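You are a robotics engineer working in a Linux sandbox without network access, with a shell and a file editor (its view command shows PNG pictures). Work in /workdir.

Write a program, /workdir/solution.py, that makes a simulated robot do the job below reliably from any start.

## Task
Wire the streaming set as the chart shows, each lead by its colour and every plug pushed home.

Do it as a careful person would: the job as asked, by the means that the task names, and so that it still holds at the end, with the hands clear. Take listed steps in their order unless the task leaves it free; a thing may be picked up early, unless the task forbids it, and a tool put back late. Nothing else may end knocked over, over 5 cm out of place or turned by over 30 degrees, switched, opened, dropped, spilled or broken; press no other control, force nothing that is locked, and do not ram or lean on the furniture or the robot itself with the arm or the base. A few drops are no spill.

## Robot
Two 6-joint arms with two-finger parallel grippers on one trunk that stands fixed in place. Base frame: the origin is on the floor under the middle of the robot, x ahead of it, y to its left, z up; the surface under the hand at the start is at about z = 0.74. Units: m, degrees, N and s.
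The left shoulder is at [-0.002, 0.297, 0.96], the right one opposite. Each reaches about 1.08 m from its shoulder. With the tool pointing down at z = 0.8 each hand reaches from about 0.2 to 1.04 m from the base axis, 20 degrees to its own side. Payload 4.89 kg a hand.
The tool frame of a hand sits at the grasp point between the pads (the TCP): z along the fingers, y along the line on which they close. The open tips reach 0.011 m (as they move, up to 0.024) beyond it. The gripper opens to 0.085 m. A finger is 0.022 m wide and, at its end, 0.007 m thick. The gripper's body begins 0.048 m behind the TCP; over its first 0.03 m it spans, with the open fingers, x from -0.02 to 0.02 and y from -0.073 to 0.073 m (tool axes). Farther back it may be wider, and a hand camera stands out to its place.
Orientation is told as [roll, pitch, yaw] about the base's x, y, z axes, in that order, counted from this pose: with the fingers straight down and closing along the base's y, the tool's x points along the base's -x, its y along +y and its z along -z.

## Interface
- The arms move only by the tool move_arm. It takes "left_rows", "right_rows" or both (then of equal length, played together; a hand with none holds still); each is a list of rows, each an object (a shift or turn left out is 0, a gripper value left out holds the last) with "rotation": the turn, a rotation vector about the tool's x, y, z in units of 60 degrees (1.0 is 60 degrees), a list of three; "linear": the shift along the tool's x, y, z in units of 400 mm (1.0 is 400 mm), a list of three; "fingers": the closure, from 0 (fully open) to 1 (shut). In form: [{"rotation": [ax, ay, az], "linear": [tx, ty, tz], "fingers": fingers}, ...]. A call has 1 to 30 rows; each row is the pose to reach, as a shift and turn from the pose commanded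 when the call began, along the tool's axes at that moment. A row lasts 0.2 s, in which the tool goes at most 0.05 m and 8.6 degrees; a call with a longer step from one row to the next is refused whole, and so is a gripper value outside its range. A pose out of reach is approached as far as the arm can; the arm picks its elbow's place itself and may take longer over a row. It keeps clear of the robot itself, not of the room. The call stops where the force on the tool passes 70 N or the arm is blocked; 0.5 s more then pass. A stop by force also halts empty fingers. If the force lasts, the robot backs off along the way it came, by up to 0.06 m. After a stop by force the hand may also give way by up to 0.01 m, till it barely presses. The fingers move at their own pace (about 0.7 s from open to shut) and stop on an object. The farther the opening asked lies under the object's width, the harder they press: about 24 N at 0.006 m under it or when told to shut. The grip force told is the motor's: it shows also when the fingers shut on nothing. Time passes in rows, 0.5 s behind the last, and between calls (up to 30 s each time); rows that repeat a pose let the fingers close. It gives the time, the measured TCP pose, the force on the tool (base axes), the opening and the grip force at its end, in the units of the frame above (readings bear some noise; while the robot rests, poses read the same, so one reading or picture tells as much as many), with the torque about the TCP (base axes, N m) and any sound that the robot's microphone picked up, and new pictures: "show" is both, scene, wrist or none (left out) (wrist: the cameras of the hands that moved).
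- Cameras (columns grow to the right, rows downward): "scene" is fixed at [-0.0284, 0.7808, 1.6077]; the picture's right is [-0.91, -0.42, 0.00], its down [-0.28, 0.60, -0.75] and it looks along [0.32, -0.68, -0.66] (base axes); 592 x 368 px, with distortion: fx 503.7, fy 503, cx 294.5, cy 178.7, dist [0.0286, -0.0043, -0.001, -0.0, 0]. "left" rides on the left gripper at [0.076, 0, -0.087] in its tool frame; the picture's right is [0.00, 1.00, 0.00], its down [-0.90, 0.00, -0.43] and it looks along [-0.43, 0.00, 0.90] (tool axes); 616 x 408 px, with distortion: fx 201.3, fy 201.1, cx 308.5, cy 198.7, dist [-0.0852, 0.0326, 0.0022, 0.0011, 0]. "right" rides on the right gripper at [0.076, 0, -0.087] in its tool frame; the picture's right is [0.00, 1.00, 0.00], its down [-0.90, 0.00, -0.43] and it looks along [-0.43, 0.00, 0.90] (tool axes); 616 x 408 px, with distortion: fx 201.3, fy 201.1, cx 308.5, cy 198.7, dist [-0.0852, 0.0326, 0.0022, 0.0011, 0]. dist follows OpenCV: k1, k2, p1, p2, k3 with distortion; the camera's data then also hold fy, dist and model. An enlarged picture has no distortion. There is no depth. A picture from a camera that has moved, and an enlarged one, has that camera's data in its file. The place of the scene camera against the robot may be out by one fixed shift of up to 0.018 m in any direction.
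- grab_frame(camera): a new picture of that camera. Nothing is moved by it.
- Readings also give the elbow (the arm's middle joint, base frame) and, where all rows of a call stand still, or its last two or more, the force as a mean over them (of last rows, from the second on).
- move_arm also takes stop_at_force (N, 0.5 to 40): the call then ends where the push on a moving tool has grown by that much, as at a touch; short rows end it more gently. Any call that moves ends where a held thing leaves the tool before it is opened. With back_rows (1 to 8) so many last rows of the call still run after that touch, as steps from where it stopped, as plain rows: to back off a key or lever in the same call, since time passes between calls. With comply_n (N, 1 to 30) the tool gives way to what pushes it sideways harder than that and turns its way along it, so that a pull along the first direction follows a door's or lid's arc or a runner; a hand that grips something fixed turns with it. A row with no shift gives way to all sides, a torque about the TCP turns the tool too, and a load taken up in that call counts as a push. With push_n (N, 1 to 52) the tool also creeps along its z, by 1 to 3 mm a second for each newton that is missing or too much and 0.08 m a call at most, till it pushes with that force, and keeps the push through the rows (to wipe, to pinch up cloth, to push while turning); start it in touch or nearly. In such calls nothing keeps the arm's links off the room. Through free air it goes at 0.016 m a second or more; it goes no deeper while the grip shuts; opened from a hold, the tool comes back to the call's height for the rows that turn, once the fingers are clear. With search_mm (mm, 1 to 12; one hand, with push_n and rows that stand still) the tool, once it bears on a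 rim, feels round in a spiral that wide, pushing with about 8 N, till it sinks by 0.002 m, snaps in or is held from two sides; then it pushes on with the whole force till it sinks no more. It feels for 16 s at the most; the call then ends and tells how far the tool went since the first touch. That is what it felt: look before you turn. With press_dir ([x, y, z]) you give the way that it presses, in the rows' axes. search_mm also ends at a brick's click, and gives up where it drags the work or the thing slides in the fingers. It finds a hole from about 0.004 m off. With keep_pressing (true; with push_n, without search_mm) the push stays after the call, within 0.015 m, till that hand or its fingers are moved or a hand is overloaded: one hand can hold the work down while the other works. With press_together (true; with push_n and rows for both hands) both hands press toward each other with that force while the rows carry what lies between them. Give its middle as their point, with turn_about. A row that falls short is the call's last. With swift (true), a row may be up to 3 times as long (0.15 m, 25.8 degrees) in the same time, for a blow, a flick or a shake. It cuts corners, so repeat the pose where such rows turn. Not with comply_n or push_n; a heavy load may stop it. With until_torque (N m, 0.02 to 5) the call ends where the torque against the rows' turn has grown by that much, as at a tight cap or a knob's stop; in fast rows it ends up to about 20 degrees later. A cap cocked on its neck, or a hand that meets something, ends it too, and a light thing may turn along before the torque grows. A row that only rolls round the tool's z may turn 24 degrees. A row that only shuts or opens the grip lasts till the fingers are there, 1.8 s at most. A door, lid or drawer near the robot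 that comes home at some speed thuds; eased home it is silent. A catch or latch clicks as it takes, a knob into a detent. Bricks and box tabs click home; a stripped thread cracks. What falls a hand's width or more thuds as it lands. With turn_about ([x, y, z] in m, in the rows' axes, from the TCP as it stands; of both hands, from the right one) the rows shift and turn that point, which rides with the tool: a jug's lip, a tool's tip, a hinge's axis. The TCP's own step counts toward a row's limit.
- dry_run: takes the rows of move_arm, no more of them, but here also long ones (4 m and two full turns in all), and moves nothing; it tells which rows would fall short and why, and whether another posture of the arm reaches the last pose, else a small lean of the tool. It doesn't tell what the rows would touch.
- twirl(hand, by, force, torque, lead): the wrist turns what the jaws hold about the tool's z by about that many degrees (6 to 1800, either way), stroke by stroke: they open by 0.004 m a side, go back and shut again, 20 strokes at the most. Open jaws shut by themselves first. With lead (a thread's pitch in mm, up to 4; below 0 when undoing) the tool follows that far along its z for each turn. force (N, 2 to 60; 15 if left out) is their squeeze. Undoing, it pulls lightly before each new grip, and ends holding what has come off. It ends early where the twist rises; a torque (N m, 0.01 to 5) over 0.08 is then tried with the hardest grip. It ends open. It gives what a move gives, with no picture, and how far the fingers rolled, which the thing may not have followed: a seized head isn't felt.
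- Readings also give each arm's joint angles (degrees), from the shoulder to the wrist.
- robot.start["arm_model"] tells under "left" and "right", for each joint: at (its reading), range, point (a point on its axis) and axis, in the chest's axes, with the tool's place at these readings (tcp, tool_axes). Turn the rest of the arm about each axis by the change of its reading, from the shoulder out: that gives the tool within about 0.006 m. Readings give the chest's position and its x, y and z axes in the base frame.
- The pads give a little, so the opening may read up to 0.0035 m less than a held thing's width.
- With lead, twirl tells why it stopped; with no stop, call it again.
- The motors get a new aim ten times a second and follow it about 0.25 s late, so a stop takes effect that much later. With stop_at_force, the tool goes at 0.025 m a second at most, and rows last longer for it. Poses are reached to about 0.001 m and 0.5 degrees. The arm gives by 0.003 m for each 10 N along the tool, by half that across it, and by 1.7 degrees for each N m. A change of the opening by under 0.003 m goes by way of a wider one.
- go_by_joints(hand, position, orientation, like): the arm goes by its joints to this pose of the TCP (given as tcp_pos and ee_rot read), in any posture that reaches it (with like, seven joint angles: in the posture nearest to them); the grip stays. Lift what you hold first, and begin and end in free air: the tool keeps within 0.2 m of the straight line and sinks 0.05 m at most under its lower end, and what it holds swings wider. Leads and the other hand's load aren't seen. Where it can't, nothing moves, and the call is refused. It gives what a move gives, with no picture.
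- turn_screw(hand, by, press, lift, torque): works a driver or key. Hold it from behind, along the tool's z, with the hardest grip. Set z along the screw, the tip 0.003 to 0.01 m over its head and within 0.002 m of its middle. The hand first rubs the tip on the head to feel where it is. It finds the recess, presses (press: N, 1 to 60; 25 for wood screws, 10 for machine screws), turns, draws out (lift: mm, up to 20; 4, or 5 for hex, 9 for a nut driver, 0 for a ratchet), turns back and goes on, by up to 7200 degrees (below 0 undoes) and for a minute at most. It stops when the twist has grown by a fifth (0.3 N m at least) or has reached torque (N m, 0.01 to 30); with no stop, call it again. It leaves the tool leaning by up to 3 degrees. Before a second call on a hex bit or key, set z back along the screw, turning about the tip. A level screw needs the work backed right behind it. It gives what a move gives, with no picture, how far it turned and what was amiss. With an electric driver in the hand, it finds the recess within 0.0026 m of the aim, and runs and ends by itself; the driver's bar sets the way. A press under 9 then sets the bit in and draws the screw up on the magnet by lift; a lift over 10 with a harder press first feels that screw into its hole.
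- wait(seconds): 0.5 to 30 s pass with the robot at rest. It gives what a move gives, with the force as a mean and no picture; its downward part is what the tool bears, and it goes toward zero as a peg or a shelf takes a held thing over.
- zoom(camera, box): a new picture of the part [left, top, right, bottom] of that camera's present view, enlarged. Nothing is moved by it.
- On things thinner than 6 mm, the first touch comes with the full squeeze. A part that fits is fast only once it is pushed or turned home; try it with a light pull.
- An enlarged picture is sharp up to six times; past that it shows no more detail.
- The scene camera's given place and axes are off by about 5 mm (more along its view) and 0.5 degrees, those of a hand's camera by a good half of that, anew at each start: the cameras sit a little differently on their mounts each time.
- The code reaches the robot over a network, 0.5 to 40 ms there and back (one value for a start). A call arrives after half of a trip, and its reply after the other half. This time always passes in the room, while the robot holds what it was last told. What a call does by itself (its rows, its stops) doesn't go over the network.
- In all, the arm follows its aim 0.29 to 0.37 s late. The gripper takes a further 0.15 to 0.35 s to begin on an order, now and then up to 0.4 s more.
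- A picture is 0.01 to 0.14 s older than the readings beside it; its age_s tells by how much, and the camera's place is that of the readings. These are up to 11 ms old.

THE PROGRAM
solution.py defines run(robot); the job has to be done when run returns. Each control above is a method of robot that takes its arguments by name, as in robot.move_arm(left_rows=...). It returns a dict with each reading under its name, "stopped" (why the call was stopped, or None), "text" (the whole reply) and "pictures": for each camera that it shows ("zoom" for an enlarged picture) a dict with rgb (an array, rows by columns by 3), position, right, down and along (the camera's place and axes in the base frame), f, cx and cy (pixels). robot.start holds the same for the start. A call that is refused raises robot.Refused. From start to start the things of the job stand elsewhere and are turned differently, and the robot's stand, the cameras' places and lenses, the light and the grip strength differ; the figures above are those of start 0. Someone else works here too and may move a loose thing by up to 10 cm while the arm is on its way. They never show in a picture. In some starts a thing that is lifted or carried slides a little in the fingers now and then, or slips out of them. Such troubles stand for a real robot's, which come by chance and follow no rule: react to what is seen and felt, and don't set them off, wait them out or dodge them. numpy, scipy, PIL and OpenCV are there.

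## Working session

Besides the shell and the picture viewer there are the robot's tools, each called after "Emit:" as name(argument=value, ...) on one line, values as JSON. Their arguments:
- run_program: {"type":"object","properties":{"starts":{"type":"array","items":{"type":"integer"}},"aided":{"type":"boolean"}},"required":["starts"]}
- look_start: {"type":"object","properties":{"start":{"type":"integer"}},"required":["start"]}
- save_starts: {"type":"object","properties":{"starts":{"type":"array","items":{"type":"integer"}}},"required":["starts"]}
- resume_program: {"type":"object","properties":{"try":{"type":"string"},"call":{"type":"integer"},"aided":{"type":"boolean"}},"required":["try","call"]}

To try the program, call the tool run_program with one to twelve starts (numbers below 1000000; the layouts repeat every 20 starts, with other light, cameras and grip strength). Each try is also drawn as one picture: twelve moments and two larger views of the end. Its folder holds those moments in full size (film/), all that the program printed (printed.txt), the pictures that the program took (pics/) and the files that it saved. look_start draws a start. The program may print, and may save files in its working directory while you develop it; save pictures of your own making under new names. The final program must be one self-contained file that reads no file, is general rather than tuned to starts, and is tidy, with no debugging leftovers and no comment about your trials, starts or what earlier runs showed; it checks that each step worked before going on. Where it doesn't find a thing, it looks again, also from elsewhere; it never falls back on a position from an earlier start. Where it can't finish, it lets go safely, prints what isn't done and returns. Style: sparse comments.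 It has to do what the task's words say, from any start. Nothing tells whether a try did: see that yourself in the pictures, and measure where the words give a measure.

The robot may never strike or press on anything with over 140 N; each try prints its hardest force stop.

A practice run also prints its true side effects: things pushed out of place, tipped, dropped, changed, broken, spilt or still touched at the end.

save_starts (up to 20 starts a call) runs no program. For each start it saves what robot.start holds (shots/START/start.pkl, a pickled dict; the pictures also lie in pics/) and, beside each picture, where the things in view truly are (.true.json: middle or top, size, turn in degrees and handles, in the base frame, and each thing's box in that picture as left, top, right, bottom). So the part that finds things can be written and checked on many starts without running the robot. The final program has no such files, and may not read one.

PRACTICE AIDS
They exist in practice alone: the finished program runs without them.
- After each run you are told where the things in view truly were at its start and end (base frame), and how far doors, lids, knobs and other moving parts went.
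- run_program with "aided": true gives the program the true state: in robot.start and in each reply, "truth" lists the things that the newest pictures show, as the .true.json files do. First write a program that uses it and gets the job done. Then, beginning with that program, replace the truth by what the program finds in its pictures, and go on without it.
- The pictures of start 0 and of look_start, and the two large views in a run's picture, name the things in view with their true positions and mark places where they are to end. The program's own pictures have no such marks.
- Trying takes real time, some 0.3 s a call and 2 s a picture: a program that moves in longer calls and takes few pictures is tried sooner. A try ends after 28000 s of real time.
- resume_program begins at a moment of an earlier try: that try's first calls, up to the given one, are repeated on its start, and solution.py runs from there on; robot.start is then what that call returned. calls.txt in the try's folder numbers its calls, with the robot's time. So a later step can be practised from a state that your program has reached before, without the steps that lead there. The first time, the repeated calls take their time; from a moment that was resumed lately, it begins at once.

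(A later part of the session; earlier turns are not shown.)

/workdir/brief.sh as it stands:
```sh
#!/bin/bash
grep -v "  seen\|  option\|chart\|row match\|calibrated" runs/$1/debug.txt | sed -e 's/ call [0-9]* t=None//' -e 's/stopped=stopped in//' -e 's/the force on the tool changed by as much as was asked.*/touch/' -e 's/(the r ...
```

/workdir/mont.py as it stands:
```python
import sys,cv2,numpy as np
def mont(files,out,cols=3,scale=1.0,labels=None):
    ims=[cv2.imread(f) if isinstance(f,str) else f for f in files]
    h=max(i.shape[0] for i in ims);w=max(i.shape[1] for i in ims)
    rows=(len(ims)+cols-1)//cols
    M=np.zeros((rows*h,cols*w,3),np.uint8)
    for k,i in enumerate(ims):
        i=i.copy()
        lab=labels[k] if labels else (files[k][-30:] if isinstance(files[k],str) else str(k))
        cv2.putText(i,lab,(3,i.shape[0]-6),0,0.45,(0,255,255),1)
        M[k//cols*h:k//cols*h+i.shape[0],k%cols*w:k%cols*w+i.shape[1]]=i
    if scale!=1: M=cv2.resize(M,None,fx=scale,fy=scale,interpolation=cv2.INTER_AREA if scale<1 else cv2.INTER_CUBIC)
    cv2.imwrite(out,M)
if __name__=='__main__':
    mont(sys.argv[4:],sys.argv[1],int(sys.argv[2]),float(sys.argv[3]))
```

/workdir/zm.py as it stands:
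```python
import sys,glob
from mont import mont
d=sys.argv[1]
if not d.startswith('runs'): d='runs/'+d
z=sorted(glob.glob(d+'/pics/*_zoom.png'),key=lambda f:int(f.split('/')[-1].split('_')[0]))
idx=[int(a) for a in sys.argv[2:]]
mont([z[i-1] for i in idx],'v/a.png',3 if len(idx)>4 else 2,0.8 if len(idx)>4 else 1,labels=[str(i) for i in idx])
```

```bash
cd /workdir; cat > short.sh <<'E'
#!/bin/bash
# compact: drop routine items
./brief.sh $1 | sed -E -e 's/ sighted [^;]*;//g' -e 's/ grasp \[0.0, 0.0, 0.0, 0.028, 0.002\] ;//g' -e 's/ gripped 0.01(59|6|61|62) [^;]*;//g' -e 's/ cost [0-9.]* strays 0//g' -e 's/[a-z]* plug is home in socket [0-9];//' -e 's/ order \{[^}]*\};//g' -e 's/ fit \[[^]]*\] \[[^]]*\];//g' -e 's/ \[call [0-9]* t=[0-9.]* row [0-9]* \((right|left) hand\): (it sank[^;]*;[^;]*|touch);//g' -e 's/entered True [0-9.]* //g' -e 's/pushed True/T/g' -e 's/pushed False/F/g' -e 's/stands out [0-9]/out/g' -e 's/ None;/;/' -e 's/next: //'
E
chmod +x short.sh; for s in 8 13 0 2 4 5; do echo == $s; ./short.sh 014_start$s | cut -c1-520; done
```

```text
== 8
{1}{2}{3}{4}{5}{6} [call 14 t=20.6 stopped=None ["right hand out of reach, approached as far as the arm can: row 4 (row 4: the arm would meet the ro;{7}{8}{9}{10}{11}{12}{13}{14}{15}
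 blue [-0.063 -0.26 ] 6 right [-0.08 -0.15 0.07 0. ] 0.65;{16} gripped 0.0157 [ 3.1 0. -18.1] 0.4;{17} entered False 2.0 2.5; searched 19.6 1.1; T 14.4; T 20.0;{18} out -0.3;{19}{20}
 blue [-0.076 0.144] 5 right [-0.12 -0.11 0.2 0. ] 0.0;{21}{22} 5.0; T 16.5; T 20.7;{23} out -0.2;{24}{25}
 red [-0.125 0.171] 0 right [-0.14 0.09 0.46 55. ] 2.92;{26} gripped 0.0163 [ 3.4 0. -20. ] 0.3;{27} 8.1; T 20.5;{28} out 0.5;{29}{30}
 red [-0.189 0.048] 3 right [-0.12 0.06 0.2 0. ] 0.0;{31} grasp [0.0, 0.0, 0.0, 0.028, 0.0047] ;{32}{33} entered False 1.1 1.6; searched 18.4 2.0; T 16.0; T 21.8;{34} out -0.4;{35}{36}
 yellow [-0.207 0.251] 4 right [-0.09 -0.19 0.46 75. ] 7.56;{37} gripped 0.0164 [ 2.1 0. -17.5] 1.1;{38} 8.7; T 24.0;{39} out 0.3;{40}{41}
 yellow [-0.102 -0.248] 7 left [-0.12 -0.19 0.2 0. ] 3.58;{42} grasp [1.504, 0.0, 0.038, 0.028, 0.0047] ; gripped 0.0163 [ 2.2 0. -20.3] 0.4;{43}yellow plug: another lead is between the fingers;{44}{45}
 yellow [-0.105 -0.251] 7 left [-0.12 -0.19 0.2 0. ] 5.72;{46} grasp [1.328, 0.0, 0.016, 0.028, 0.0047] ; gripped 0.0158 [ 2.5 0. -20.9] 0.5;{47}yellow plug: another lead is between the fingers;{48}{49}
 yellow [-0.016 -0.023] 7 left [ -0.14 -0.05 0.46 -60. ] 1.04 4; [call 195 t=412.5 stopped=None ['heard: pop']]; unplugged 0.7;{50} 4.1; T 16.4; T 21.0;{51} out -0.3;{52}{53}
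 yellow [-0.194 0.03 ] 4 left [-0.12 -0.06 0.2 0. ] 0.0;{54}{55} 6.2; T 20.7;{56} out 0.0;{57}{58}
 green [-0.187 -0.145] 2 right [ -0.13 0.18 0.46 -50. ] 10.0;{59} grasp [1.702, 0.0, 0.044, 0.013, 0.0047] ;{60}{61} 3.8; F 12.2; F 13.7; F 19.2; F 24.9; F 30.8;{62} out 3.3; F 18.6; T 18.4; T 20.8;{63} out -0.1;{64}{65}
 green [-0.18 0.207] 1 right [-0.12 0.11 0.2 0. ] 0.0;{66}{67} 4.6; T 15.6; T 20.1;{68} out -0.1;{69} final [0.1, -0.1, 0.1, 0.2];{70} final [0.2, 0.2, 0.5, 0.5];all plugs are home;
== 13
{1}{2}{3}{4}{5}{6}{7}{8}{9}{10}{11}{12}{13}{14}{15}
 blue [-0.038 -0.194] 6 left [-0.08 -0.15 0.07 0. ] 0.48;{16} grasp [0.48, 16.0, 0.0, 0.028, 0.0068] ; gripped 0.0181 [ 3.1 0. -22.5] 1.8;{17} fit [ 3.6 -0.1 -4.7] [ 0.5 -1.7] cost 14.2 strays 8;{18} 6.0; T 17.2; T 19.8;{19} out 0.3;{20}{21}
 blue [-0.077 0.166] 5 left [-0.12 -0.11 0.2 0. ] 0.0;{22} gripped 0.0163 [ 2.2 0. -17.1] 0.8;{23} 7.4; T 16.5; T 21.2;{24} out -0.1;{25}{26}
 yellow [-0.179 0.246] 4 right [-0.09 -0.19 0.46 75. ] 1.32;{27}{28} 4.8; T 19.2;{29} out 0.4;{30}{31}
 yellow [-0.098 -0.264] 7 left [-0.12 -0.19 0.2 0. ] 0.27;{32} gripped 0.0164 [ 2.1 0. -18.3] 0.7;{33} 7.2; T 21.1;{34} out 0.4;{35}{36}
 red [-0.123 0.107] 0 left [-0.08 0.23 0.07 0. ] 1.13;{37}{38} 7.9; T 20.4;{39} out -0.2;{40}{41}
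 red [-0.102 -0.1 ] 3 left [-0.12 0.06 0.2 0. ] 0.0;{42} snag at [-0.108 -0.042 0.131] 4.6;{43} 8.1; T 23.6;{44} out 0.2;{45}{46}
 green [-0.235 0.184] 1 right [-0.08 0.15 0.07 0. ] 1.11;{47}{48} 4.6; T 13.2; T 16.2; T 23.7;{49} out -0.5;{50}{51} [dry left hand would fall short: row 3 (row 3: the arm would meet the other arm; short by 0.03 m and 4.0 degrees; another posture; [dry right hand would fall short: row 4, 5 (row 4: the arm would meet the robot's body; short by 0.1 m and 0.0 degrees; another p;{52}{53}{54}{55} [dry left hand would fall short: row 3 (row 3: the arm would meet the other arm; short by 0.024 m and 3.0 degrees; another po
 green [-0.016 0.148] 1 right [-0.14 -0.03 0.46 60. ] 1.0 1; [call 221 t=441.6 stopped=None ['heard: pop']]; unplugged 0.9;{56} 3.0; T 14.6; T 18.7; T 24.1;{57} out -0.1;{58}{59}
 green [-0.185 -0.05 ] 2 right [-0.12 0.11 0.2 0. ] 0.0;{60}{61} 2.9; T 15.1; T 20.7;{62} out -0.4;{63} final [0.4, 0.0, -0.4, 0.1];{64} final [0.1, 0.0, 0.0, -0.2];all plugs are home;
== 0
{1}{2}{3}{4}{5}{6}{7}{8}{9}{10}{11}{12}{13}{14}{15}
 blue [-0.068 -0.195] 6 right [-0.08 -0.15 0.07 0. ] 0.48;{16} gripped 0.0164 [ 2. 0. -18.2] 1.8;{17} 3.3; T 14.2; T 17.9; T 24.1;{18} out -0.3;{19}{20}
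 blue [-0.135 0.168] 5 right [-0.12 -0.11 0.2 0. ] 0.0;{21}{22} 3.3; T 13.3; T 17.8; T 24.3;{23} out -0.3;{24}{25}
 yellow [-0.178 0.172] 7 right [ -0.14 -0.05 0.46 -60. ] 1.0;{26} grasp [0.0, 0.0, 0.0, 0.028, 0.0047] ;{27}{28} 3.8; T 13.4; T 17.9; T 23.2;{29} out -0.1;{30}{31}
 yellow [-0.212 -0.002] 4 right [-0.12 -0.06 0.2 0. ] 0.0;{32} grasp [0.0, 0.0, 0.0, 0.028, 0.0047] ;{33}{34} 4.3; T 19.2;{35} out -0.3;{36}{37}
 red [-0.04 0.103] 0 right [-0.14 0.09 0.46 55. ] 1.6;{38} grasp [0.48, -16.0, 0.0, 0.028, 0.0068] ; gripped 0.0176 [ 2.5 0. -23.4] 1.0;{39} 4.9; T 16.9; T 22.8;{40} out -0.2;{41}{42}
 red [-0.185 0.05 ] 3 right [-0.12 0.06 0.2 0. ] 0.0;{43}{44} 4.5; T 16.3; T 21.5;{45} out -0.3;{46}{47}
 green [-0.217 -0.093] 2 left [-0.12 0.07 0.16 0. ] 0.2;{48} gripped 0.0156 [ 1.9 0. -18.3] 0.7;{49} 2.7; T 15.4; T 22.8;{50} out -0.2;{51}{52}
 green [-0.196 0.3 ] 1 right [-0.12 0.11 0.2 0. ] 0.2;{53}{54} 5.4; T 13.8; T 16.3; T 22.8;{55} out -0.3;{56} final [-0.3, -0.3, -0.1, -0.1];{57} final [-0.3, -0.5, -0.4, -0.4];all plugs are home;
== 2
{1}{2}{3}{4}{5}{6}{7}{8}{9}{10}{11}{12}{13}{14}{15}
 blue [-0.106 -0.154] 6 left [-0.08 -0.15 0.07 0. ] 0.56;{16} gripped 0.0157 [ 3.8 0. -18.9] 0.5;{17} 6.0; T 14.7; T 21.0;{18} out 0.2;{19}{20}
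 blue [-0.111 0.174] 5 left [-0.12 -0.11 0.2 0. ] 1.33;{21} grasp [1.328, 0.0, 0.016, 0.028, 0.002] ;{22} 5.0; T 13.4; T 18.1; T 26.1;{23} out -0.5;{24}{25}
 yellow [-0.178 -0.275] 7 left [-0.08 -0.23 0.07 0. ] 0.38;{26} gripped 0.0157 [ 3.5 0. -18.2] 0.7;{27} 5.9; T 19.2;{28} out 0.2;{29}{30}
 yellow [-0.181 0.078] 4 left [-0.12 -0.06 0.2 0. ] 0.0;{31}{32} 8.2; T 25.5;{33} out 0.4;{34}{35}
 red [-0.138 0.139] 3 left [ -0.14 0.2 0.46 -60. ] 1.0;{36}{37} 3.6; T 21.6;{38} out -0.1;{39}{40}
 red [-0.202 0.233] 0 right [-0.12 0.19 0.2 0. ] 0.2;{41}{42} 6.0; T 12.7; T 18.5; T 22.2;{43} out -0.2;{44}{45}
 green [-0.216 0.123] 1 right [-0.08 0.15 0.07 0. ] 0.69;{46}{47} 6.0; T 12.1; T 19.4;{48} out 0.1;{49}{50}
 green [-0.217 -0.155] 2 right [-0.12 0.11 0.2 0. ] 0.0;{51}{52} 5.8; T 19.6;{53} out -0.3;{54} final [-0.3, -0.2, -0.6, 0.0];{55} final [0.4, 0.1, 0.4, 0.5];all plugs are home;
== 4
{1}{2}{3}{4}{5}{6}{7}{8}{9}{10}{11}{12}{13}{14}{15}
 green [-0.213 -0.098] 2 left [-0.12 0.07 0.16 0. ] 0.98;{16} grasp [0.0, 0.0, 0.0, 0.028, 0.0047] ;{17}{18} 3.9; T 16.5; T 22.7;{19} out 0.1;{20}{21}
 green [-0.191 0.284] 1 right [-0.12 0.11 0.2 0. ] 1.36;{22} gripped 0.0163 [ 2.1 0. -17.1] 0.5;{23} 3.0; T 12.7; T 19.2;{24} out -0.4;{25}{26}
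 red [-0.138 0.098] 0 right [-0.08 0.23 0.07 0. ] 0.58;{27}{28} 4.0; T 15.7; T 20.1;{29} out -0.4;{30}{31}
 red [-0.139 -0.093] 3 right [-0.12 0.06 0.2 0. ] 0.0;{32}{33} 4.3; T 15.9; T 23.3;{34} out 0.2;{35}{36}
 blue [-0.126 0.249] 5 right [-0.1 -0.2 0.46 65. ] 1.52;{37}{38} 3.6; T 13.5; T 16.8; T 22.6;{39} out 0.0;{40}{41}
 blue [-0.107 -0.26 ] 6 left [-0.12 -0.11 0.2 0. ] 0.2;{42} gripped 0.0157 [ 3. 0. -18.] 0.7;{43} 4.8; T 13.3; T 19.7;{44} out 0.0;{45}{46}
 yellow [-0.188 0.096] 4 left [-0.08 -0.02 0.07 0. ] 4.02;{47} grasp [1.6, 0.0, 0.05, 0.028, 0.0047] ;{48}{49} 7.4; T 21.7;{50} out 0.5;{51}{52}
 yellow [-0.204 -0.319] 7 left [-0.12 -0.19 0.2 0. ] 5.76;{53}{54} 5.7; T 19.2;{55} out 0.4;{56} final [0.3, 0.3, 0.4, 0.5];{57} final [0.1, 0.0, 0.1, 0.4];all plugs are home;
== 5
{1}{2}{3}{4}{5}{6}{7}{8}{9}{10}{11}{12}{13}{14}{15}
 blue [-0.09 -0.178] 6 left [ -0.14 0.03 0.46 -60. ] 1.0;{16}{17} 2.9; T 12.8; T 18.9; T 22.5;{18} out -0.7;{19}{20}
 blue [-0.175 0.158] 5 right [-0.12 -0.11 0.2 0. ] 0.2;{21}{22} 5.2; T 15.8; T 21.9;{23} out 0.0;{24}{25}
 yellow [-0.049 -0.277] 7 right [-0.08 -0.23 0.07 0. ] 0.33;{26} grasp [0.33, 11.0, 0.0, 0.028, 0.005] ; gripped 0.0163 [ 2.8 0. -21.2] 1.5;{27} 5.7; T 21.0;{28} out 0.0;{29}{30}
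 yellow [-0.062 0.085] 4 right [-0.12 -0.06 0.2 0. ] 0.0;{31}{32} 6.5; T 20.9;{33} out 0.1;{34}{35}
 red [-0.122 0.213] 0 right [-0.14 0.09 0.46 55. ] 1.12;{36}{37} 5.2; T 15.9; T 20.5;{38} out -0.4;{39}{40}
 red [-0.19 0.053] 3 right [-0.12 0.06 0.2 0. ] 0.0;{41}{42} 5.6; T 18.7; T 25.2;{43} out -0.3;{44}{45}
 green [-0.228 -0.161] 2 left [-0.12 0.07 0.16 0. ] 1.06;{46}{47} 4.7; T 14.6; T 20.1;{48} out -0.4;{49}{50}
 green [-0.221 0.276] 1 right [-0.12 0.11 0.2 0. ] 0.93;{51}{52} 4.2; T 11.5; T 17.1; T 21.3;{53} out -0.3;{54} final [-0.2, -0.2, -0.3, -0.1];{55} final [0.3, 0.1, 0.1, 0.1];all plugs are home;
```

View /workdir/runs/014_start8/film.png

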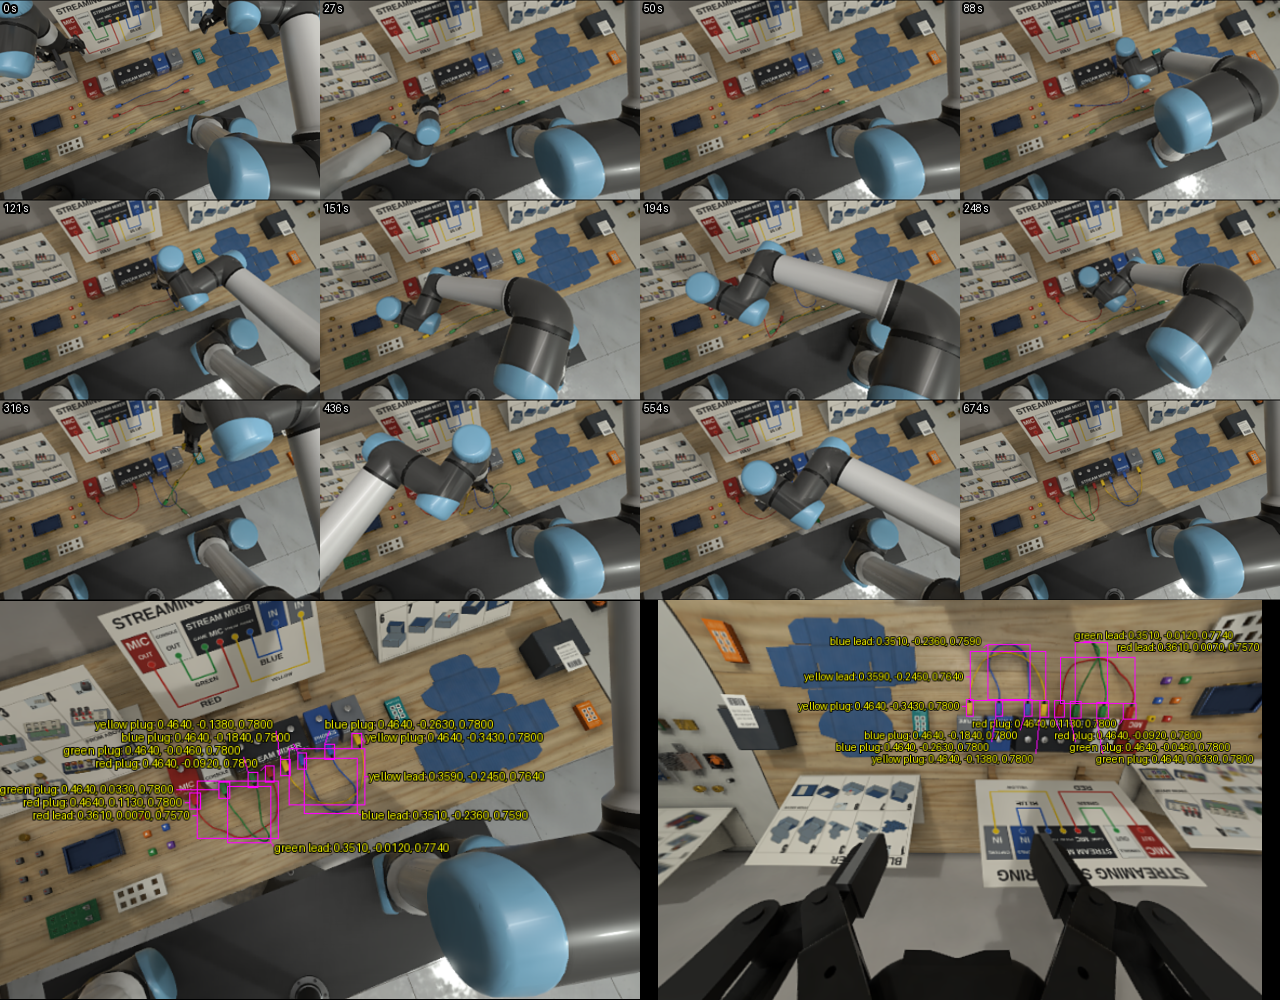

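Emit:
run_program(starts=[26,29,31,34,35,36,37,39])

```text
start 26: the program ran to its end; ended at 522 s after 240 calls; force stops 0; side effects: none; picture: runs/015_start26/film.png
truly, at the start (base frame, m): red lead middle [0.356, -0.222, 0.743]; red plug middle [0.347, -0.013, 0.748], turned 121.0 degrees; red plug middle [0.365, -0.431, 0.748], turned 109.0 degrees; green lead middle [0.243, -0.132, 0.743]; green plug middle [0.241, 0.077, 0.748], turned 101.0 degrees; green plug middle [0.246, -0.341, 0.748], turned 108.0 degrees; blue lead middle [0.412, -0.121, 0.743]; blue plug middle [0.388, 0.087, 0.748], turned 102.0 degrees; blue plug middle [0.437, -0.328, 0.748], turned 129.0 degrees; yellow lead middle [0.263, -0.025, 0.743]; yellow plug middle [0.242, 0.183, 0.748], turned 101.0 degrees; yellow plug middle [0.283, -0.233, 0.748], turned 123.0 degrees; keycap box middle [0.495, -0.485, 0.748], turned -90.0 degrees; blue mailer left inner wall middle [0.341, -0.518, 0.741], turned to -0.0 degrees (shut 90.0, open 0.0); blue mailer left lid wing middle [0.498, -0.6, 0.741], turned to 0.0 degrees (shut 90.0, open 0.0); blue mailer left back ear middle [0.419, -0.591, 0.741], turned to 0.0 degrees (shut 90.0, open 0.0)
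truly, at the end (base frame, m): red lead middle [0.36, 0.011, 0.758]; red plug middle [0.464, 0.113, 0.78], turned -107.0 degrees; red plug middle [0.464, -0.092, 0.78], turned 90.0 degrees; green lead middle [0.35, -0.018, 0.76]; green plug middle [0.464, -0.046, 0.78], turned 18.0 degrees; green plug middle [0.464, 0.033, 0.78], turned -90.0 degrees; blue lead middle [0.35, -0.232, 0.759]; blue plug middle [0.464, -0.184, 0.78], turned -29.0 degrees; blue plug middle [0.464, -0.263, 0.78], turned -89.0 degrees; yellow lead middle [0.359, -0.242, 0.763]; yellow plug middle [0.464, -0.138, 0.78], turned 143.0 degrees; yellow plug middle [0.464, -0.343, 0.78], turned -26.0 degrees
truly, parts that move: blue mailer left inner wall turns from 90 (shut) to 0 (open) degrees: -0 at the start, -0 to -0 on the way, -0 at the end; blue mailer left lid wing turns from 90 (shut) to 0 (open) degrees: 0 at the start, 0 to 0 on the way, 0 at the end; blue mailer left back ear turns from 90 (shut) to 0 (open) degrees: 0 at the start, 0 to 0 on the way, 0 at the end; blue mailer left wall top turns from 90 (shut) to 0 (open) degrees: -0 at the start, -0 to -0 on the way, -0 at the end; blue mailer left outer wall turns from 90 (shut) to 0 (open) degrees: -0 at the start, -0 to -0 on the way, -0 at the end
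all plugs are home

start 29: the program ran to its end; ended at 591 s after 267 calls; force stops 0; side effects: none; picture: runs/015_start29/film.png
truly, at the start (base frame, m): red lead middle [0.337, -0.156, 0.743]; red plug middle [0.371, 0.05, 0.748], turned 117.0 degrees; red plug middle [0.336, -0.364, 0.748], turned 110.0 degrees; green lead middle [0.233, -0.043, 0.743]; green plug middle [0.233, 0.166, 0.748], turned 100.0 degrees; green plug middle [0.234, -0.252, 0.748], turned 107.0 degrees; blue lead middle [0.395, -0.029, 0.743]; blue plug middle [0.405, 0.179, 0.748], turned 96.0 degrees; blue plug middle [0.386, -0.238, 0.748], turned 122.0 degrees; yellow lead middle [0.307, 0.009, 0.743]; yellow plug middle [0.32, 0.218, 0.748], turned 144.0 degrees; yellow plug middle [0.302, -0.2, 0.748], turned 107.0 degrees; yellow keycap middle [0.47, 0.265, 0.746], turned -90.0 degrees; silver knob middle [0.525, 0.29, 0.748], turned -90.0 degrees; keycap box middle [0.495, -0.435, 0.748], turned -90.0 degrees; blue keycap middle [0.42, 0.265, 0.746], turned -90.0 degrees
truly, at the end (base frame, m): red lead middle [0.361, 0.056, 0.757]; red plug middle [0.464, 0.163, 0.78], turned -135.0 degrees; red plug middle [0.464, -0.042, 0.78], turned -94.0 degrees; green lead middle [0.351, 0.032, 0.76]; green plug middle [0.464, 0.004, 0.78], turned 44.0 degrees; green plug middle [0.464, 0.083, 0.78], turned -90.0 degrees; blue lead middle [0.35, -0.169, 0.759]; blue plug middle [0.464, -0.134, 0.78], turned 115.0 degrees; blue plug middle [0.464, -0.213, 0.78], turned 77.0 degrees; yellow lead middle [0.359, -0.194, 0.763]; yellow plug middle [0.464, -0.088, 0.78], turned 166.0 degrees; yellow plug middle [0.464, -0.293, 0.78], turned 53.0 degrees
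truly, parts that move: blue mailer left inner wall turns from 90 (shut) to 0 (open) degrees: -0 at the start, -0 to -0 on the way, -0 at the end; blue mailer left wall top turns from 90 (shut) to 0 (open) degrees: -0 at the start, -0 to -0 on the way, -0 at the end; blue mailer left back ear turns from 90 (shut) to 0 (open) degrees: 0 at the start, 0 to 0 on the way, 0 at the end; blue mailer left outer wall turns from 90 (shut) to 0 (open) degrees: -0 at the start, -0 to -0 on the way, -0 at the end
all plugs are home

start 31: the program ran to its end; ended at 491 s after 245 calls; force stops 0; side effects: none; picture: runs/015_start31/film.png
truly, at the start (base frame, m): red lead middle [0.401, -0.01, 0.743]; red plug middle [0.4, 0.199, 0.748], turned 119.0 degrees; red plug middle [0.403, -0.219, 0.748], turned 107.0 degrees; green lead middle [0.311, 0.064, 0.744]; green plug middle [0.295, 0.273, 0.748], turned 148.0 degrees; green plug middle [0.331, -0.145, 0.748], turned 95.0 degrees; blue lead middle [0.472, -0.09, 0.743]; blue plug middle [0.463, 0.119, 0.748], turned 98.0 degrees; blue plug middle [0.48, -0.299, 0.748], turned 124.0 degrees; yellow lead middle [0.322, -0.077, 0.743]; yellow plug middle [0.344, 0.131, 0.748], turned 85.0 degrees; yellow plug middle [0.3, -0.285, 0.748], turned -175.0 degrees; leaflet middle [0.744, 0.5, 0.873], turned -90.0 degrees; keycap box middle [0.545, -0.385, 0.748], turned -90.0 degrees; silver knob middle [0.575, 0.34, 0.748], turned -90.0 degrees; yellow keycap middle [0.52, 0.315, 0.746], turned -90.0 degrees
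truly, at the end (base frame, m): red lead middle [0.411, 0.104, 0.759]; red plug middle [0.514, 0.213, 0.78], turned 21.0 degrees; red plug middle [0.514, 0.008, 0.78], turned 57.0 degrees; green lead middle [0.401, 0.08, 0.76]; green plug middle [0.514, 0.054, 0.78], turned 13.0 degrees; green plug middle [0.514, 0.133, 0.78], turned -90.0 degrees; blue lead middle [0.399, -0.128, 0.76]; blue plug middle [0.514, -0.084, 0.78], turned 32.0 degrees; blue plug middle [0.514, -0.163, 0.78], turned -87.0 degrees; yellow lead middle [0.408, -0.144, 0.764]; yellow plug middle [0.514, -0.038, 0.78], turned 154.0 degrees; yellow plug middle [0.514, -0.243, 0.78], turned 54.0 degrees
truly, parts that move: blue mailer left inner wall turns from 90 (shut) to 0 (open) degrees: -0 at the start, -0 to -0 on the way, -0 at the end; blue mailer left wall top turns from 90 (shut) to 0 (open) degrees: -0 at the start, -0 to -0 on the way, -0 at the end; blue mailer left back ear turns from 90 (shut) to 0 (open) degrees: 0 at the start, 0 to 0 on the way, 0 at the end; blue mailer left outer wall turns from 90 (shut) to 0 (open) degrees: -0 at the start, -0 to -0 on the way, -0 at the end; blue mailer left front ear turns from 90 (shut) to 0 (open) degrees: -0 at the start, -0 to -0 on the way, -0 at the end
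green plug: the fingers missed the plug
all plugs are home

start 34: the program ran to its end; ended at 755 s after 348 calls; force stops 0; side effects: none; picture: runs/015_start34/film.png
truly, at the start (base frame, m): red lead middle [0.437, -0.1, 0.743]; red plug middle [0.438, 0.109, 0.748], turned 118.0 degrees; red plug middle [0.436, -0.309, 0.748], turned 106.0 degrees; green lead middle [0.325, -0.139, 0.743]; green plug middle [0.33, 0.07, 0.748], turned 99.0 degrees; green plug middle [0.321, -0.348, 0.748], turned 105.0 degrees; blue lead middle [0.509, -0.006, 0.743]; blue plug middle [0.487, 0.202, 0.748], turned 102.0 degrees; blue plug middle [0.532, -0.214, 0.748], turned 128.0 degrees; yellow lead middle [0.404, -0.11, 0.743]; yellow plug middle [0.405, 0.099, 0.748], turned 95.0 degrees; yellow plug middle [0.404, -0.319, 0.748], turned 117.0 degrees; keycap box middle [0.595, -0.435, 0.748], turned -90.0 degrees; yellow keycap middle [0.57, 0.265, 0.746], turned -90.0 degrees; blue keycap middle [0.52, 0.265, 0.746], turned -90.0 degrees; purple keycap middle [0.47, 0.265, 0.746], turned -90.0 degrees
truly, at the end (base frame, m): red lead middle [0.461, 0.054, 0.757]; red plug middle [0.564, -0.042, 0.78], turned -11.0 degrees; red plug middle [0.564, 0.163, 0.78], turned -37.0 degrees; green lead middle [0.449, 0.033, 0.761]; green plug middle [0.564, 0.083, 0.78], turned -146.0 degrees; green plug middle [0.564, 0.004, 0.78], turned 110.0 degrees; blue lead middle [0.449, -0.174, 0.759]; blue plug middle [0.564, -0.134, 0.78], turned 90.0 degrees; blue plug middle [0.564, -0.213, 0.78], turned -80.0 degrees; yellow lead middle [0.458, -0.188, 0.764]; yellow plug middle [0.564, -0.293, 0.78], turned -90.0 degrees; yellow plug middle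 [0.564, -0.088, 0.78], turned -154.0 degrees
truly, parts that move: blue mailer left inner wall turns from 90 (shut) to 0 (open) degrees: -0 at the start, -0 to -0 on the way, -0 at the end; blue mailer left wall top turns from 90 (shut) to 0 (open) degrees: -0 at the start, -0 to -0 on the way, -0 at the end; blue mailer left back ear turns from 90 (shut) to 0 (open) degrees: 0 at the start, 0 to 0 on the way, 0 at the end; blue mailer left outer wall turns from 90 (shut) to 0 (open) degrees: -0 at the start, -0 to -0 on the way, -0 at the end; blue mailer left front ear turns from 90 (shut) to 0 (open) degrees: -0 at the start, -0 to -0 on the way, -0 at the end
blue plug: the fingers met something
blue plug: the fingers met something
blue plug: the fingers met something
yellow plug: the fingers met something
yellow plug: the fingers met something
yellow plug: the fingers met something
yellow plug: the fingers met something
yellow plug: the fingers met something
all plugs are home

start 35: the program ran to its end; ended at 482 s after 228 calls; force stops 0; side effects: none; picture: runs/015_start35/film.png
truly, at the start (base frame, m): red lead middle [0.439, 0.004, 0.743]; red plug middle [0.397, 0.209, 0.748], turned 141.0 degrees; red plug middle [0.491, -0.198, 0.748], turned 123.0 degrees; green lead middle [0.275, -0.043, 0.743]; green plug middle [0.271, 0.166, 0.748], turned 101.0 degrees; green plug middle [0.278, -0.252, 0.748], turned 108.0 degrees; blue lead middle [0.42, -0.084, 0.744]; blue plug middle [0.464, 0.119, 0.748], turned 99.0 degrees; blue plug middle [0.392, -0.288, 0.748], turned 78.0 degrees; yellow lead middle [0.324, 0.065, 0.743]; yellow plug middle [0.323, 0.274, 0.748], turned 96.0 degrees; yellow plug middle [0.326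, -0.144, 0.748], turned 118.0 degrees; keycap box middle [0.545, -0.385, 0.748], turned -90.0 degrees; blue mailer left lid wing middle [0.548, -0.5, 0.741], turned to 0.0 degrees (shut 90.0, open 0.0); leaflet middle [0.804, -0.61, 0.873], turned -90.0 degrees; yellow keycap middle [0.52, 0.315, 0.746], turned -90.0 degrees
truly, at the end (base frame, m): red lead middle [0.411, 0.102, 0.759]; red plug middle [0.514, 0.008, 0.78], turned -176.0 degrees; red plug middle [0.514, 0.213, 0.78], turned -90.0 degrees; green lead middle [0.398, 0.088, 0.761]; green plug middle [0.514, 0.133, 0.78], turned 108.0 degrees; green plug middle [0.514, 0.054, 0.78], turned -101.0 degrees; blue lead middle [0.399, -0.127, 0.76]; blue plug middle [0.514, -0.084, 0.78], turned 39.0 degrees; blue plug middle [0.514, -0.163, 0.78], turned -158.0 degrees; yellow lead middle [0.409, -0.149, 0.763]; yellow plug middle [0.514, -0.243, 0.78], turned -98.0 degrees; yellow plug middle [0.514, -0.038, 0.78], turned -90.0 degrees
truly, parts that move: blue mailer left lid wing turns from 90 (shut) to 0 (open) degrees: 0 at the start, 0 to 0 on the way, 0 at the end; blue mailer left inner wall turns from 90 (shut) to 0 (open) degrees: -0 at the start, -0 to -0 on the way, -0 at the end; blue mailer left wall top turns from 90 (shut) to 0 (open) degrees: -0 at the start, -0 to -0 on the way, -0 at the end; blue mailer left back ear turns from 90 (shut) to 0 (open) degrees: 0 at the start, 0 to 0 on the way, 0 at the end; blue mailer left outer wall turns from 90 (shut) to 0 (open) degrees: -0 at the start, -0 to -0 on the way, -0 at the end; blue mailer left front ear turns from 90 (shut) to 0 (open) degrees: -0 at the start, -0 to -0 on the way, -0 at the end
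all plugs are home

start 36: the program ran to its end; ended at 485 s after 226 calls; force stops 0; side effects: none; picture: runs/015_start36/film.png
truly, at the start (base frame, m): red lead middle [0.401, -0.188, 0.743]; red plug middle [0.402, 0.022, 0.748], turned 118.0 degrees; red plug middle [0.399, -0.396, 0.748], turned 106.0 degrees; green lead middle [0.29, -0.212, 0.743]; green plug middle [0.301, -0.003, 0.748], turned 97.0 degrees; green plug middle [0.28, -0.421, 0.748], turned 104.0 degrees; blue lead middle [0.439, -0.054, 0.743]; blue plug middle [0.399, 0.152, 0.748], turned 107.0 degrees; blue plug middle [0.48, -0.259, 0.748], turned 133.0 degrees; yellow lead middle [0.355, -0.1, 0.743]; yellow plug middle [0.35, 0.109, 0.748], turned 96.0 degrees; yellow plug middle [0.359, -0.309, 0.748], turned 119.0 degrees; keycap box middle [0.545, -0.485, 0.748], turned -90.0 degrees; yellow keycap middle [0.52, 0.215, 0.746], turned -90.0 degrees; blue keycap middle [0.47, 0.215, 0.746], turned -90.0 degrees; silver knob middle [0.575, 0.24, 0.748], turned -90.0 degrees
truly, at the end (base frame, m): red lead middle [0.411, 0.001, 0.759]; red plug middle [0.514, -0.092, 0.78], turned -133.0 degrees; red plug middle [0.514, 0.113, 0.78], turned -90.0 degrees; green lead middle [0.398, -0.012, 0.761]; green plug middle [0.514, 0.033, 0.78], turned 120.0 degrees; green plug middle [0.514, -0.046, 0.78], turned -166.0 degrees; blue lead middle [0.398, -0.223, 0.76]; blue plug middle [0.514, -0.263, 0.78], turned -65.0 degrees; blue plug middle [0.514, -0.184, 0.78], turned -90.0 degrees; yellow lead middle [0.408, -0.246, 0.766]; yellow plug middle [0.514, -0.138, 0.78], turned -130.0 degrees; yellow plug middle [0.514, -0.343, 0.78], turned 73.0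 degrees
truly, parts that move: blue mailer left inner wall turns from 90 (shut) to 0 (open) degrees: -0 at the start, -0 to -0 on the way, -0 at the end; blue mailer left wall top turns from 90 (shut) to 0 (open) degrees: -0 at the start, -0 to -0 on the way, -0 at the end; blue mailer left back ear turns from 90 (shut) to 0 (open) degrees: 0 at the start, 0 to 0 on the way, 0 at the end; blue mailer left outer wall turns from 90 (shut) to 0 (open) degrees: -0 at the start, -0 to -0 on the way, -0 at the end; blue mailer left front ear turns from 90 (shut) to 0 (open) degrees: -0 at the start, -0 to -0 on the way, -0 at the end
all plugs are home

start 37: the program ran to its end; ended at 470 s after 227 calls; force stops 0; side effects: none; picture: runs/015_start37/film.png
truly, at the start (base frame, m): red lead middle [0.478, 0.009, 0.743]; red plug middle [0.48, 0.218, 0.748], turned 118.0 degrees; red plug middle [0.477, -0.2, 0.748], turned 106.0 degrees; green lead middle [0.29, -0.029, 0.743]; green plug middle [0.298, 0.18, 0.748], turned 98.0 degrees; green plug middle [0.282, -0.238, 0.748], turned 104.0 degrees; blue lead middle [0.446, -0.117, 0.743]; blue plug middle [0.442, 0.092, 0.748], turned 97.0 degrees; blue plug middle [0.45, -0.326, 0.748], turned 123.0 degrees; yellow lead middle [0.402, -0.004, 0.743]; yellow plug middle [0.395, 0.205, 0.748], turned 97.0 degrees; yellow plug middle [0.41, -0.213, 0.748], turned 119.0 degrees; leaflet middle [0.744, 0.5, 0.873], turned -90.0 degrees; silver knob middle [0.575, 0.34, 0.748], turned -90.0 degrees; yellow keycap middle [0.52, 0.315, 0.746], turned -90.0 degrees; red keycap middle [0.52, 0.365, 0.746], turned -90.0 degrees
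truly, at the end (base frame, m): red lead middle [0.411, 0.102, 0.76]; red plug middle [0.514, 0.008, 0.78], turned -95.0 degrees; red plug middle [0.514, 0.213, 0.78], turned -90.0 degrees; green lead middle [0.398, 0.088, 0.761]; green plug middle [0.514, 0.133, 0.78], turned 96.0 degrees; green plug middle [0.514, 0.054, 0.78], turned 136.0 degrees; blue lead middle [0.4, -0.121, 0.763]; blue plug middle [0.514, -0.084, 0.78], turned -85.0 degrees; blue plug middle [0.514, -0.163, 0.78], turned 90.0 degrees; yellow lead middle [0.41, -0.147, 0.759]; yellow plug middle [0.514, -0.038, 0.78], turned -174.0 degrees; yellow plug middle [0.514, -0.243, 0.78], turned -54.0 degrees
truly, parts that move: blue mailer left inner wall turns from 90 (shut) to 0 (open) degrees: -0 at the start, -0 to -0 on the way, -0 at the end; blue mailer left wall top turns from 90 (shut) to 0 (open) degrees: -0 at the start, -0 to -0 on the way, -0 at the end; blue mailer left back ear turns from 90 (shut) to 0 (open) degrees: 0 at the start, 0 to 0 on the way, 0 at the end; blue mailer left outer wall turns from 90 (shut) to 0 (open) degrees: -0 at the start, -0 to -0 on the way, -0 at the end; blue mailer left front ear turns from 90 (shut) to 0 (open) degrees: -0 at the start, -0 to -0 on the way, -0 at the end
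all plugs are home

start 39: the program ran to its end; ended at 387 s after 182 calls; force stops 0; side effects: none; picture: runs/015_start39/film.png
truly, at the start (base frame, m): red lead middle [0.592, 0.049, 0.743]; red plug middle [0.591, 0.258, 0.748], turned 118.0 degrees; red plug middle [0.592, -0.16, 0.748], turned 107.0 degrees; green lead middle [0.393, 0.108, 0.743]; green plug middle [0.391, 0.317, 0.748], turned 101.0 degrees; green plug middle [0.395, -0.101, 0.748], turned 107.0 degrees; blue lead middle [0.524, -0.002, 0.743]; blue plug middle [0.544, 0.206, 0.748], turned 90.0 degrees; blue plug middle [0.504, -0.21, 0.748], turned 116.0 degrees; yellow lead middle [0.453, 0.166, 0.743]; yellow plug middle [0.447, 0.375, 0.748], turned 97.0 degrees; yellow plug middle [0.46, -0.043, 0.748], turned 119.0 degrees; keycap box middle [0.645, -0.285, 0.748], turned -90.0 degrees; blue mailer left inner wall middle [0.491, -0.318, 0.741], turned to -0.0 degrees (shut 90.0, open 0.0); purple keycap middle [0.52, 0.415, 0.746], turned -90.0 degrees; blue keycap middle [0.57, 0.415, 0.746], turned -90.0 degrees
truly, at the end (base frame, m): red lead middle [0.592, 0.049, 0.743]; red plug middle [0.591, 0.258, 0.748], turned 118.0 degrees; red plug middle [0.592, -0.16, 0.748], turned 107.0 degrees; green lead middle [0.499, 0.186, 0.761]; green plug middle [0.614, 0.233, 0.78], turned -1.0 degrees; green plug middle [0.614, 0.154, 0.78], turned 165.0 degrees; blue lead middle [0.5, -0.026, 0.758]; blue plug middle [0.614, 0.016, 0.78], turned 77.0 degrees; blue plug middle [0.614, -0.063, 0.78], turned 99.0 degrees; yellow lead middle [0.509, -0.043, 0.762]; yellow plug middle [0.614, 0.062, 0.78], turned -147.0 degrees; yellow plug middle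 [0.614, -0.143, 0.78], turned 93.0 degrees
truly, parts that move: blue mailer left inner wall turns from 90 (shut) to 0 (open) degrees: -0 at the start, -0 to -0 on the way, -0 at the end; blue mailer left wall top turns from 90 (shut) to 0 (open) degrees: -0 at the start, -0 to -0 on the way, -0 at the end; blue mailer left back ear turns from 90 (shut) to 0 (open) degrees: 0 at the start, 0 to 0 on the way, 0 at the end; blue mailer left outer wall turns from 90 (shut) to 0 (open) degrees: -0 at the start, -0 to -0 on the way, -0 at the end; blue mailer left front ear turns from 90 (shut) to 0 (open) degrees: -0 at the start, -0 to -0 on the way, -0 at the end
stopped: no loose plug was found within reach
not done: no plug is home in socket 1, 4 from the left
```

```bash
cd /workdir && for s in 39 34 31 29; do echo == $s; ./short.sh 015_start$s | cut -c1-420; done; tail -32 runs/015_start39/debug.txt | grep "red\|order"; grep calibrated runs/015_start39/debug.txt | cut -c1-120; python3 zm.py 015_start39 13 14 45 46
```

```text
== 39
{1}{2}{3}{4}{5}{6}{7}{8}{9}{10}{11}{12}{13}{14}{15}
 blue [-0.115 -0.287] 6 left [-0.12 -0.15 0.16 0. ] 0.08;{16}{17} 5.0; T 15.7; T 22.2;{18} out -0.2;{19}{20}
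 blue [-0.078 0.109] 5 left [-0.12 -0.11 0.2 0. ] 0.0;{21}{22} 3.8; T 16.7; T 23.2;{23} out -0.1;{24}{25}
 yellow [-0.173 0.282] 4 left [-0.14 -0.2 0.46 60. ] 1.0;{26}{27} 6.5; T 24.9;{28} out 0.3;{29}{30}
 yellow [-0.19 -0.231] 7 left [-0.12 -0.19 0.2 0. ] 0.0;{31}{32} 4.8; T 15.6; T 23.8;{33} out 0.4;{34}{35}
 green [-0.226 -0.176] 2 left [-0.12 0.07 0.16 0. ] 2.31;{36} gripped 0.0158 [ 3.6 0. -17.6] 0.4;{37} 3.9; T 15.9; T 23.7;{38} out -0.1;{39}{40}
 green [-0.22 0.267] 1 left [-0.12 0.11 0.2 0. ] 0.33;{41}{42} 6.1; T 16.5; T 23.3;{43} out -0.3;{44}{45}{46}{47}{48}{49}stopped: no loose plug was found within reach;not done: no plug is home in socket 1, 4 from the left;
== 34
{1}{2}{3}{4}{5}{6}{7}{8}{9}{10}{11}{12}{13}{14}{15}
 blue [-0.038 -0.142] 6 left [-0.08 -0.15 0.07 0. ] 0.48;{16} grasp [0.48, 16.0, 0.0, 0.028, 0.0068] ; gripped 0.017 [ 2.2 0. -24.5] 1.7;{17} 4.1; T 14.9; T 19.0; T 27.8;{18} out -0.2;{19}{20}
 blue [-0.102 0.172] 5 left [-0.12 -0.11 0.2 0. ] 1.33;{21} grasp [1.264, 0.0, 0.008, 0.028, 0.0047] ;blue plug: the fingers met something;{22}{23}
 blue [-0.102 0.172] 5 right [-0.12 -0.11 0.2 0. ] 2.23;{24} grasp [1.264, 0.0, 0.008, 0.028, 0.0047] ;blue plug: the fingers met something;{25}{26}
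 blue [-0.101 0.173] 5 right [-0.12 -0.11 0.2 0. ] 3.23;{27} grasp [1.264, 0.0, 0.008, 0.028, 0.0047] ;blue plug: the fingers met something;{28}{29}
 blue [-0.016 -0.148] 6 right [ -0.13 -0.04 0.46 -50. ] 1.24 6; [call 92 t=160.0 stopped=None ['heard: pop']]; unplugged 0.9;{30} 6.8; T 14.9; T 22.0;{31} out -0.4;{32}{33}
 blue [-0.205 0.044] 5 right [-0.12 -0.11 0.2 0. ] 0.0;{34}{35} 6.0; T 19.6;{36} out -0.2;{37}{38}
 yellow [-0.167 -0.246] 7 left [-0.08 -0.23 0.07 0. ] 0.35;{39}yellow plug: the fingers met something;{40}{41}
 yellow [-0.166 0.154] 7 left [ -0.14 -0.05 0.46 -60. ] 1.0;{42}yellow plug: the fingers met something;{43}{44}
 yellow [-0.168 -0.247] 7 right [-0.08 -0.23 0.07 0. ] 1.32;{45}yellow plug: the fingers met something;{46}{47}
 yellow [-0.166 0.155] 7 right [ -0.14 -0.05 0.46 -60. ] 1.7;{48}yellow plug: the fingers met something;{49}{50}
 yellow [-0.167 -0.246] 7 left [-0.08 -0.23 0.07 0. ] 2.25;{51}yellow plug: the fingers met something;{52}{53}
 red [-0.132 0.164] 3 left [ -0.14 0.2 0.46 -60. ] 2.8;{54}{55} entered False 0.9 0.8; searched 18.8 1.9; T 15.9; T 23.8;{56} out -0.2;{57}{58}
 red [-0.202 0.312] 0 right [-0.12 0.19 0.2 0. ] 0.2;{59}{60} 6.8; T 19.5;{61} out 0.4;{62}{63}
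 green [-0.241 0.124] 1 right [-0.08 0.15 0.07 0. ] 2.76;{64}{65} 4.5; T 18.8; T 24.1;{66} out 0.0;{67}{68}
 green [-0.24 -0.145] 2 left [-0.12 0.11 0.2 0. ] 0.2;{69}{70} entered False 1.6 1.5; searched 19.3 1.6; T 13.4; T 17.4; T 22.5;{71} out 0.1;{72}{73}
 yellow [-0.167 -0.247] 4 right [-0.14 -0.2 0.46 60. ] 4.61;{74}{75} entered False 1.4 2.5; searched 18.5 1.4; T 15.8; T 21.6;{76} out -0.3;{77}{78}
 yellow [-0.205 -0.252] 7 left [-0.12 -0.19 0.2 0. ] 0.2;{79} gripped 0.0158 [ 2.4 0. -17.9] 0.8;{80} 7.1; T 18.9; T 24.2;{81} out -0.2;{82} final [0.1, 0.0, 0.0, 0.0];{83} final [0.0, 0.1, 0.1, 0.3];all plugs are home;
== 31
{1}{2}{3}{4}{5}{6}{7}{8}{9}{10}{11}{12}{13}{14}{15}
 blue [-0.04 -0.278] 6 right [-0.12 -0.15 0.16 0. ] 0.68;{16} grasp [0.48, 16.0, 0.0, 0.028, 0.0068] ; gripped 0.0177 [ 3.9 0. -23.4] 1.3;{17} 5.2; T 13.4; T 18.4; T 22.5;{18} out 0.0;{19}{20}
 blue [-0.062 0.107] 5 right [-0.12 -0.11 0.2 0. ] 0.0;{21}{22} 5.1; T 17.7; T 20.5;{23} out -0.8;{24}{25}
 red [-0.117 -0.197] 3 right [-0.12 0.02 0.16 0. ] 2.52;{26}{27} 5.0; T 16.9; T 21.7;{28} out -0.6;{29}{30}
 red [-0.106 0.233] 0 right [-0.12 0.19 0.2 0. ] 0.0;{31}{32} 5.9; T 16.7; T 20.9;{33} out -0.6;{34}{35}
 green [-0.164 -0.114] 2 right [-0.12 0.07 0.16 0. ] 4.11;{36} grasp [1.75, 0.0, -0.05, 0.028, 0.0047] ; gripped 0.0061 [ 3.2 0. -21.7] 1.0;green plug: the fingers missed the plug;{37}{38}
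 green [-0.223 0.248] 2 right [ -0.13 0.18 0.46 -50. ] 3.66;{39}{40} 3.9; T 15.5; T 18.1; T 24.6;{41} out -0.6;{42}{43}
 green [-0.235 0.272] 1 right [-0.12 0.11 0.2 0. ] 0.0;{44}{45} 3.4; T 14.7; T 18.0; T 25.5;{46} out -0.7;{47}{48}
 yellow [-0.178 0.138] 4 right [-0.08 -0.02 0.07 0. ] 1.84;{49} grasp [1.328, 0.0, 0.016, 0.028, 0.0047] ; gripped 0.0158 [ 3.2 0. -19.2] 0.5;{50}{51} 6.2; T 15.7; T 22.9;{52} out -0.2;{53}{54}
 yellow [-0.22 -0.29] 7 left [-0.12 -0.19 0.2 0. ] 1.46;{55}{56} 6.3; T 15.4; T 21.1;{57} out -0.1;{58} final [0.1, -0.2, -0.2, -0.1];{59} final [0.0, -0.2, -0.1, 0.0];all plugs are home;
== 29
{1}{2}{3}{4}{5}{6}{7}{8}{9}{10}{11}{12}{13}{14}{15}
 blue [-0.083 -0.166] 6 left [-0.08 -0.15 0.07 0. ] 0.5;{16} gripped 0.0158 [ 4.1 0. -19.4] 0.1;{17} 5.7; T 14.4; T 21.8;{18} out -0.5;{19}{20}
 blue [-0.071 0.17 ] 5 left [-0.12 -0.11 0.2 0. ] 0.0;{21} gripped 0.0163 [ 3.2 0. -19.4] 1.1;{22} 4.8; T 13.2; T 18.9; T 25.2;{23} out -0.3;{24}{25}
 yellow [-0.15 0.274] 4 right [-0.07 -0.16 0.46 80. ] 1.66;{26} gripped 0.0165 [ 1.5 0. -16.6] 0.7;{27} 7.5; T 21.8;{28} out 0.3;{29}{30}
 yellow [-0.106 -0.216] 7 left [-0.12 -0.19 0.2 0. ] 0.2;{31}{32} 5.7; T 20.9;{33} out 0.0;{34}{35}
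 red [-0.101 0.106] 0 left [-0.14 0.05 0.46 60. ] 1.0;{36}{37} 6.6; T 21.7;{38} out 0.0;{39}{40}
 red [-0.17 0.002] 3 left [-0.12 0.06 0.2 0. ] 0.0;{41}{42} 5.2; T 19.9;{43} out -0.2;{44}{45}
 green [-0.238 0.222] 1 right [-0.08 0.15 0.07 0. ] 1.42;{46}{47} 5.5; T 15.1; T 20.0;{48} out -0.2;{49}{50} [dry left hand would fall short: row 3 (row 3: the arm would meet the other arm; short by 0.018 m and 2.0 degrees; another postur; [dry right hand would fall short: row 4 (row 4: the arm would meet the robot's body; short by 0.08 m and 0.0 degrees; another pos;{51}{52}{53}{54} [dry left hand would fall short: 
 green [-0.016 0.148] 2 right [ -0.13 0.18 0.46 -50. ] 1.24 1; [call 222 t=478.3 stopped=None ['heard: pop']]; unplugged 0.8;{55} 5.4; T 16.1; T 21.5;{56} out -0.2;{57}{58}
 green [-0.23 0.267] 1 right [-0.12 0.11 0.2 0. ] 0.16;{59}{60} 3.5; T 19.9;{61} out 0.1;{62} final [-0.1, -0.2, -0.2, -0.1];{63} final [0.1, 0.2, 0.3, 0.3];all plugs are home;
  entered True 11.1 6.1
  seen red [-0.027 -0.235] -87 0.69
  seen red [-0.043  0.378] -182 0.6
  seen red [-0.008  0.378] 0 0.62
  order {'red': 0.0}
  seen red [-0.028 -0.236] -92 0.97
  seen red [-0.028  0.164] 84 0.75
  seen red [-0.043  0.378] -183 0.62
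  seen red [-0.028  0.174] 88 0.65
  seen red [-0.008  0.379] -2 0.62
  seen red [-0.029  0.164] 94 0.69
  order {'red': 0.0}
  calibrated right 20 0.097 [-0.0002  0.0018 -0.0002 -0.0026  0.001  -0.0022] [0.6206 0.0845 0.7394] 0.13 [ 0.2279  0.14
  calibrated left 20 0.095 [-0.0022  0.0008  0.0028  0.0009 -0.0034 -0.0042] [0.6198 0.0845 0.7392] 0.07 [ 0.2279  0.148
```

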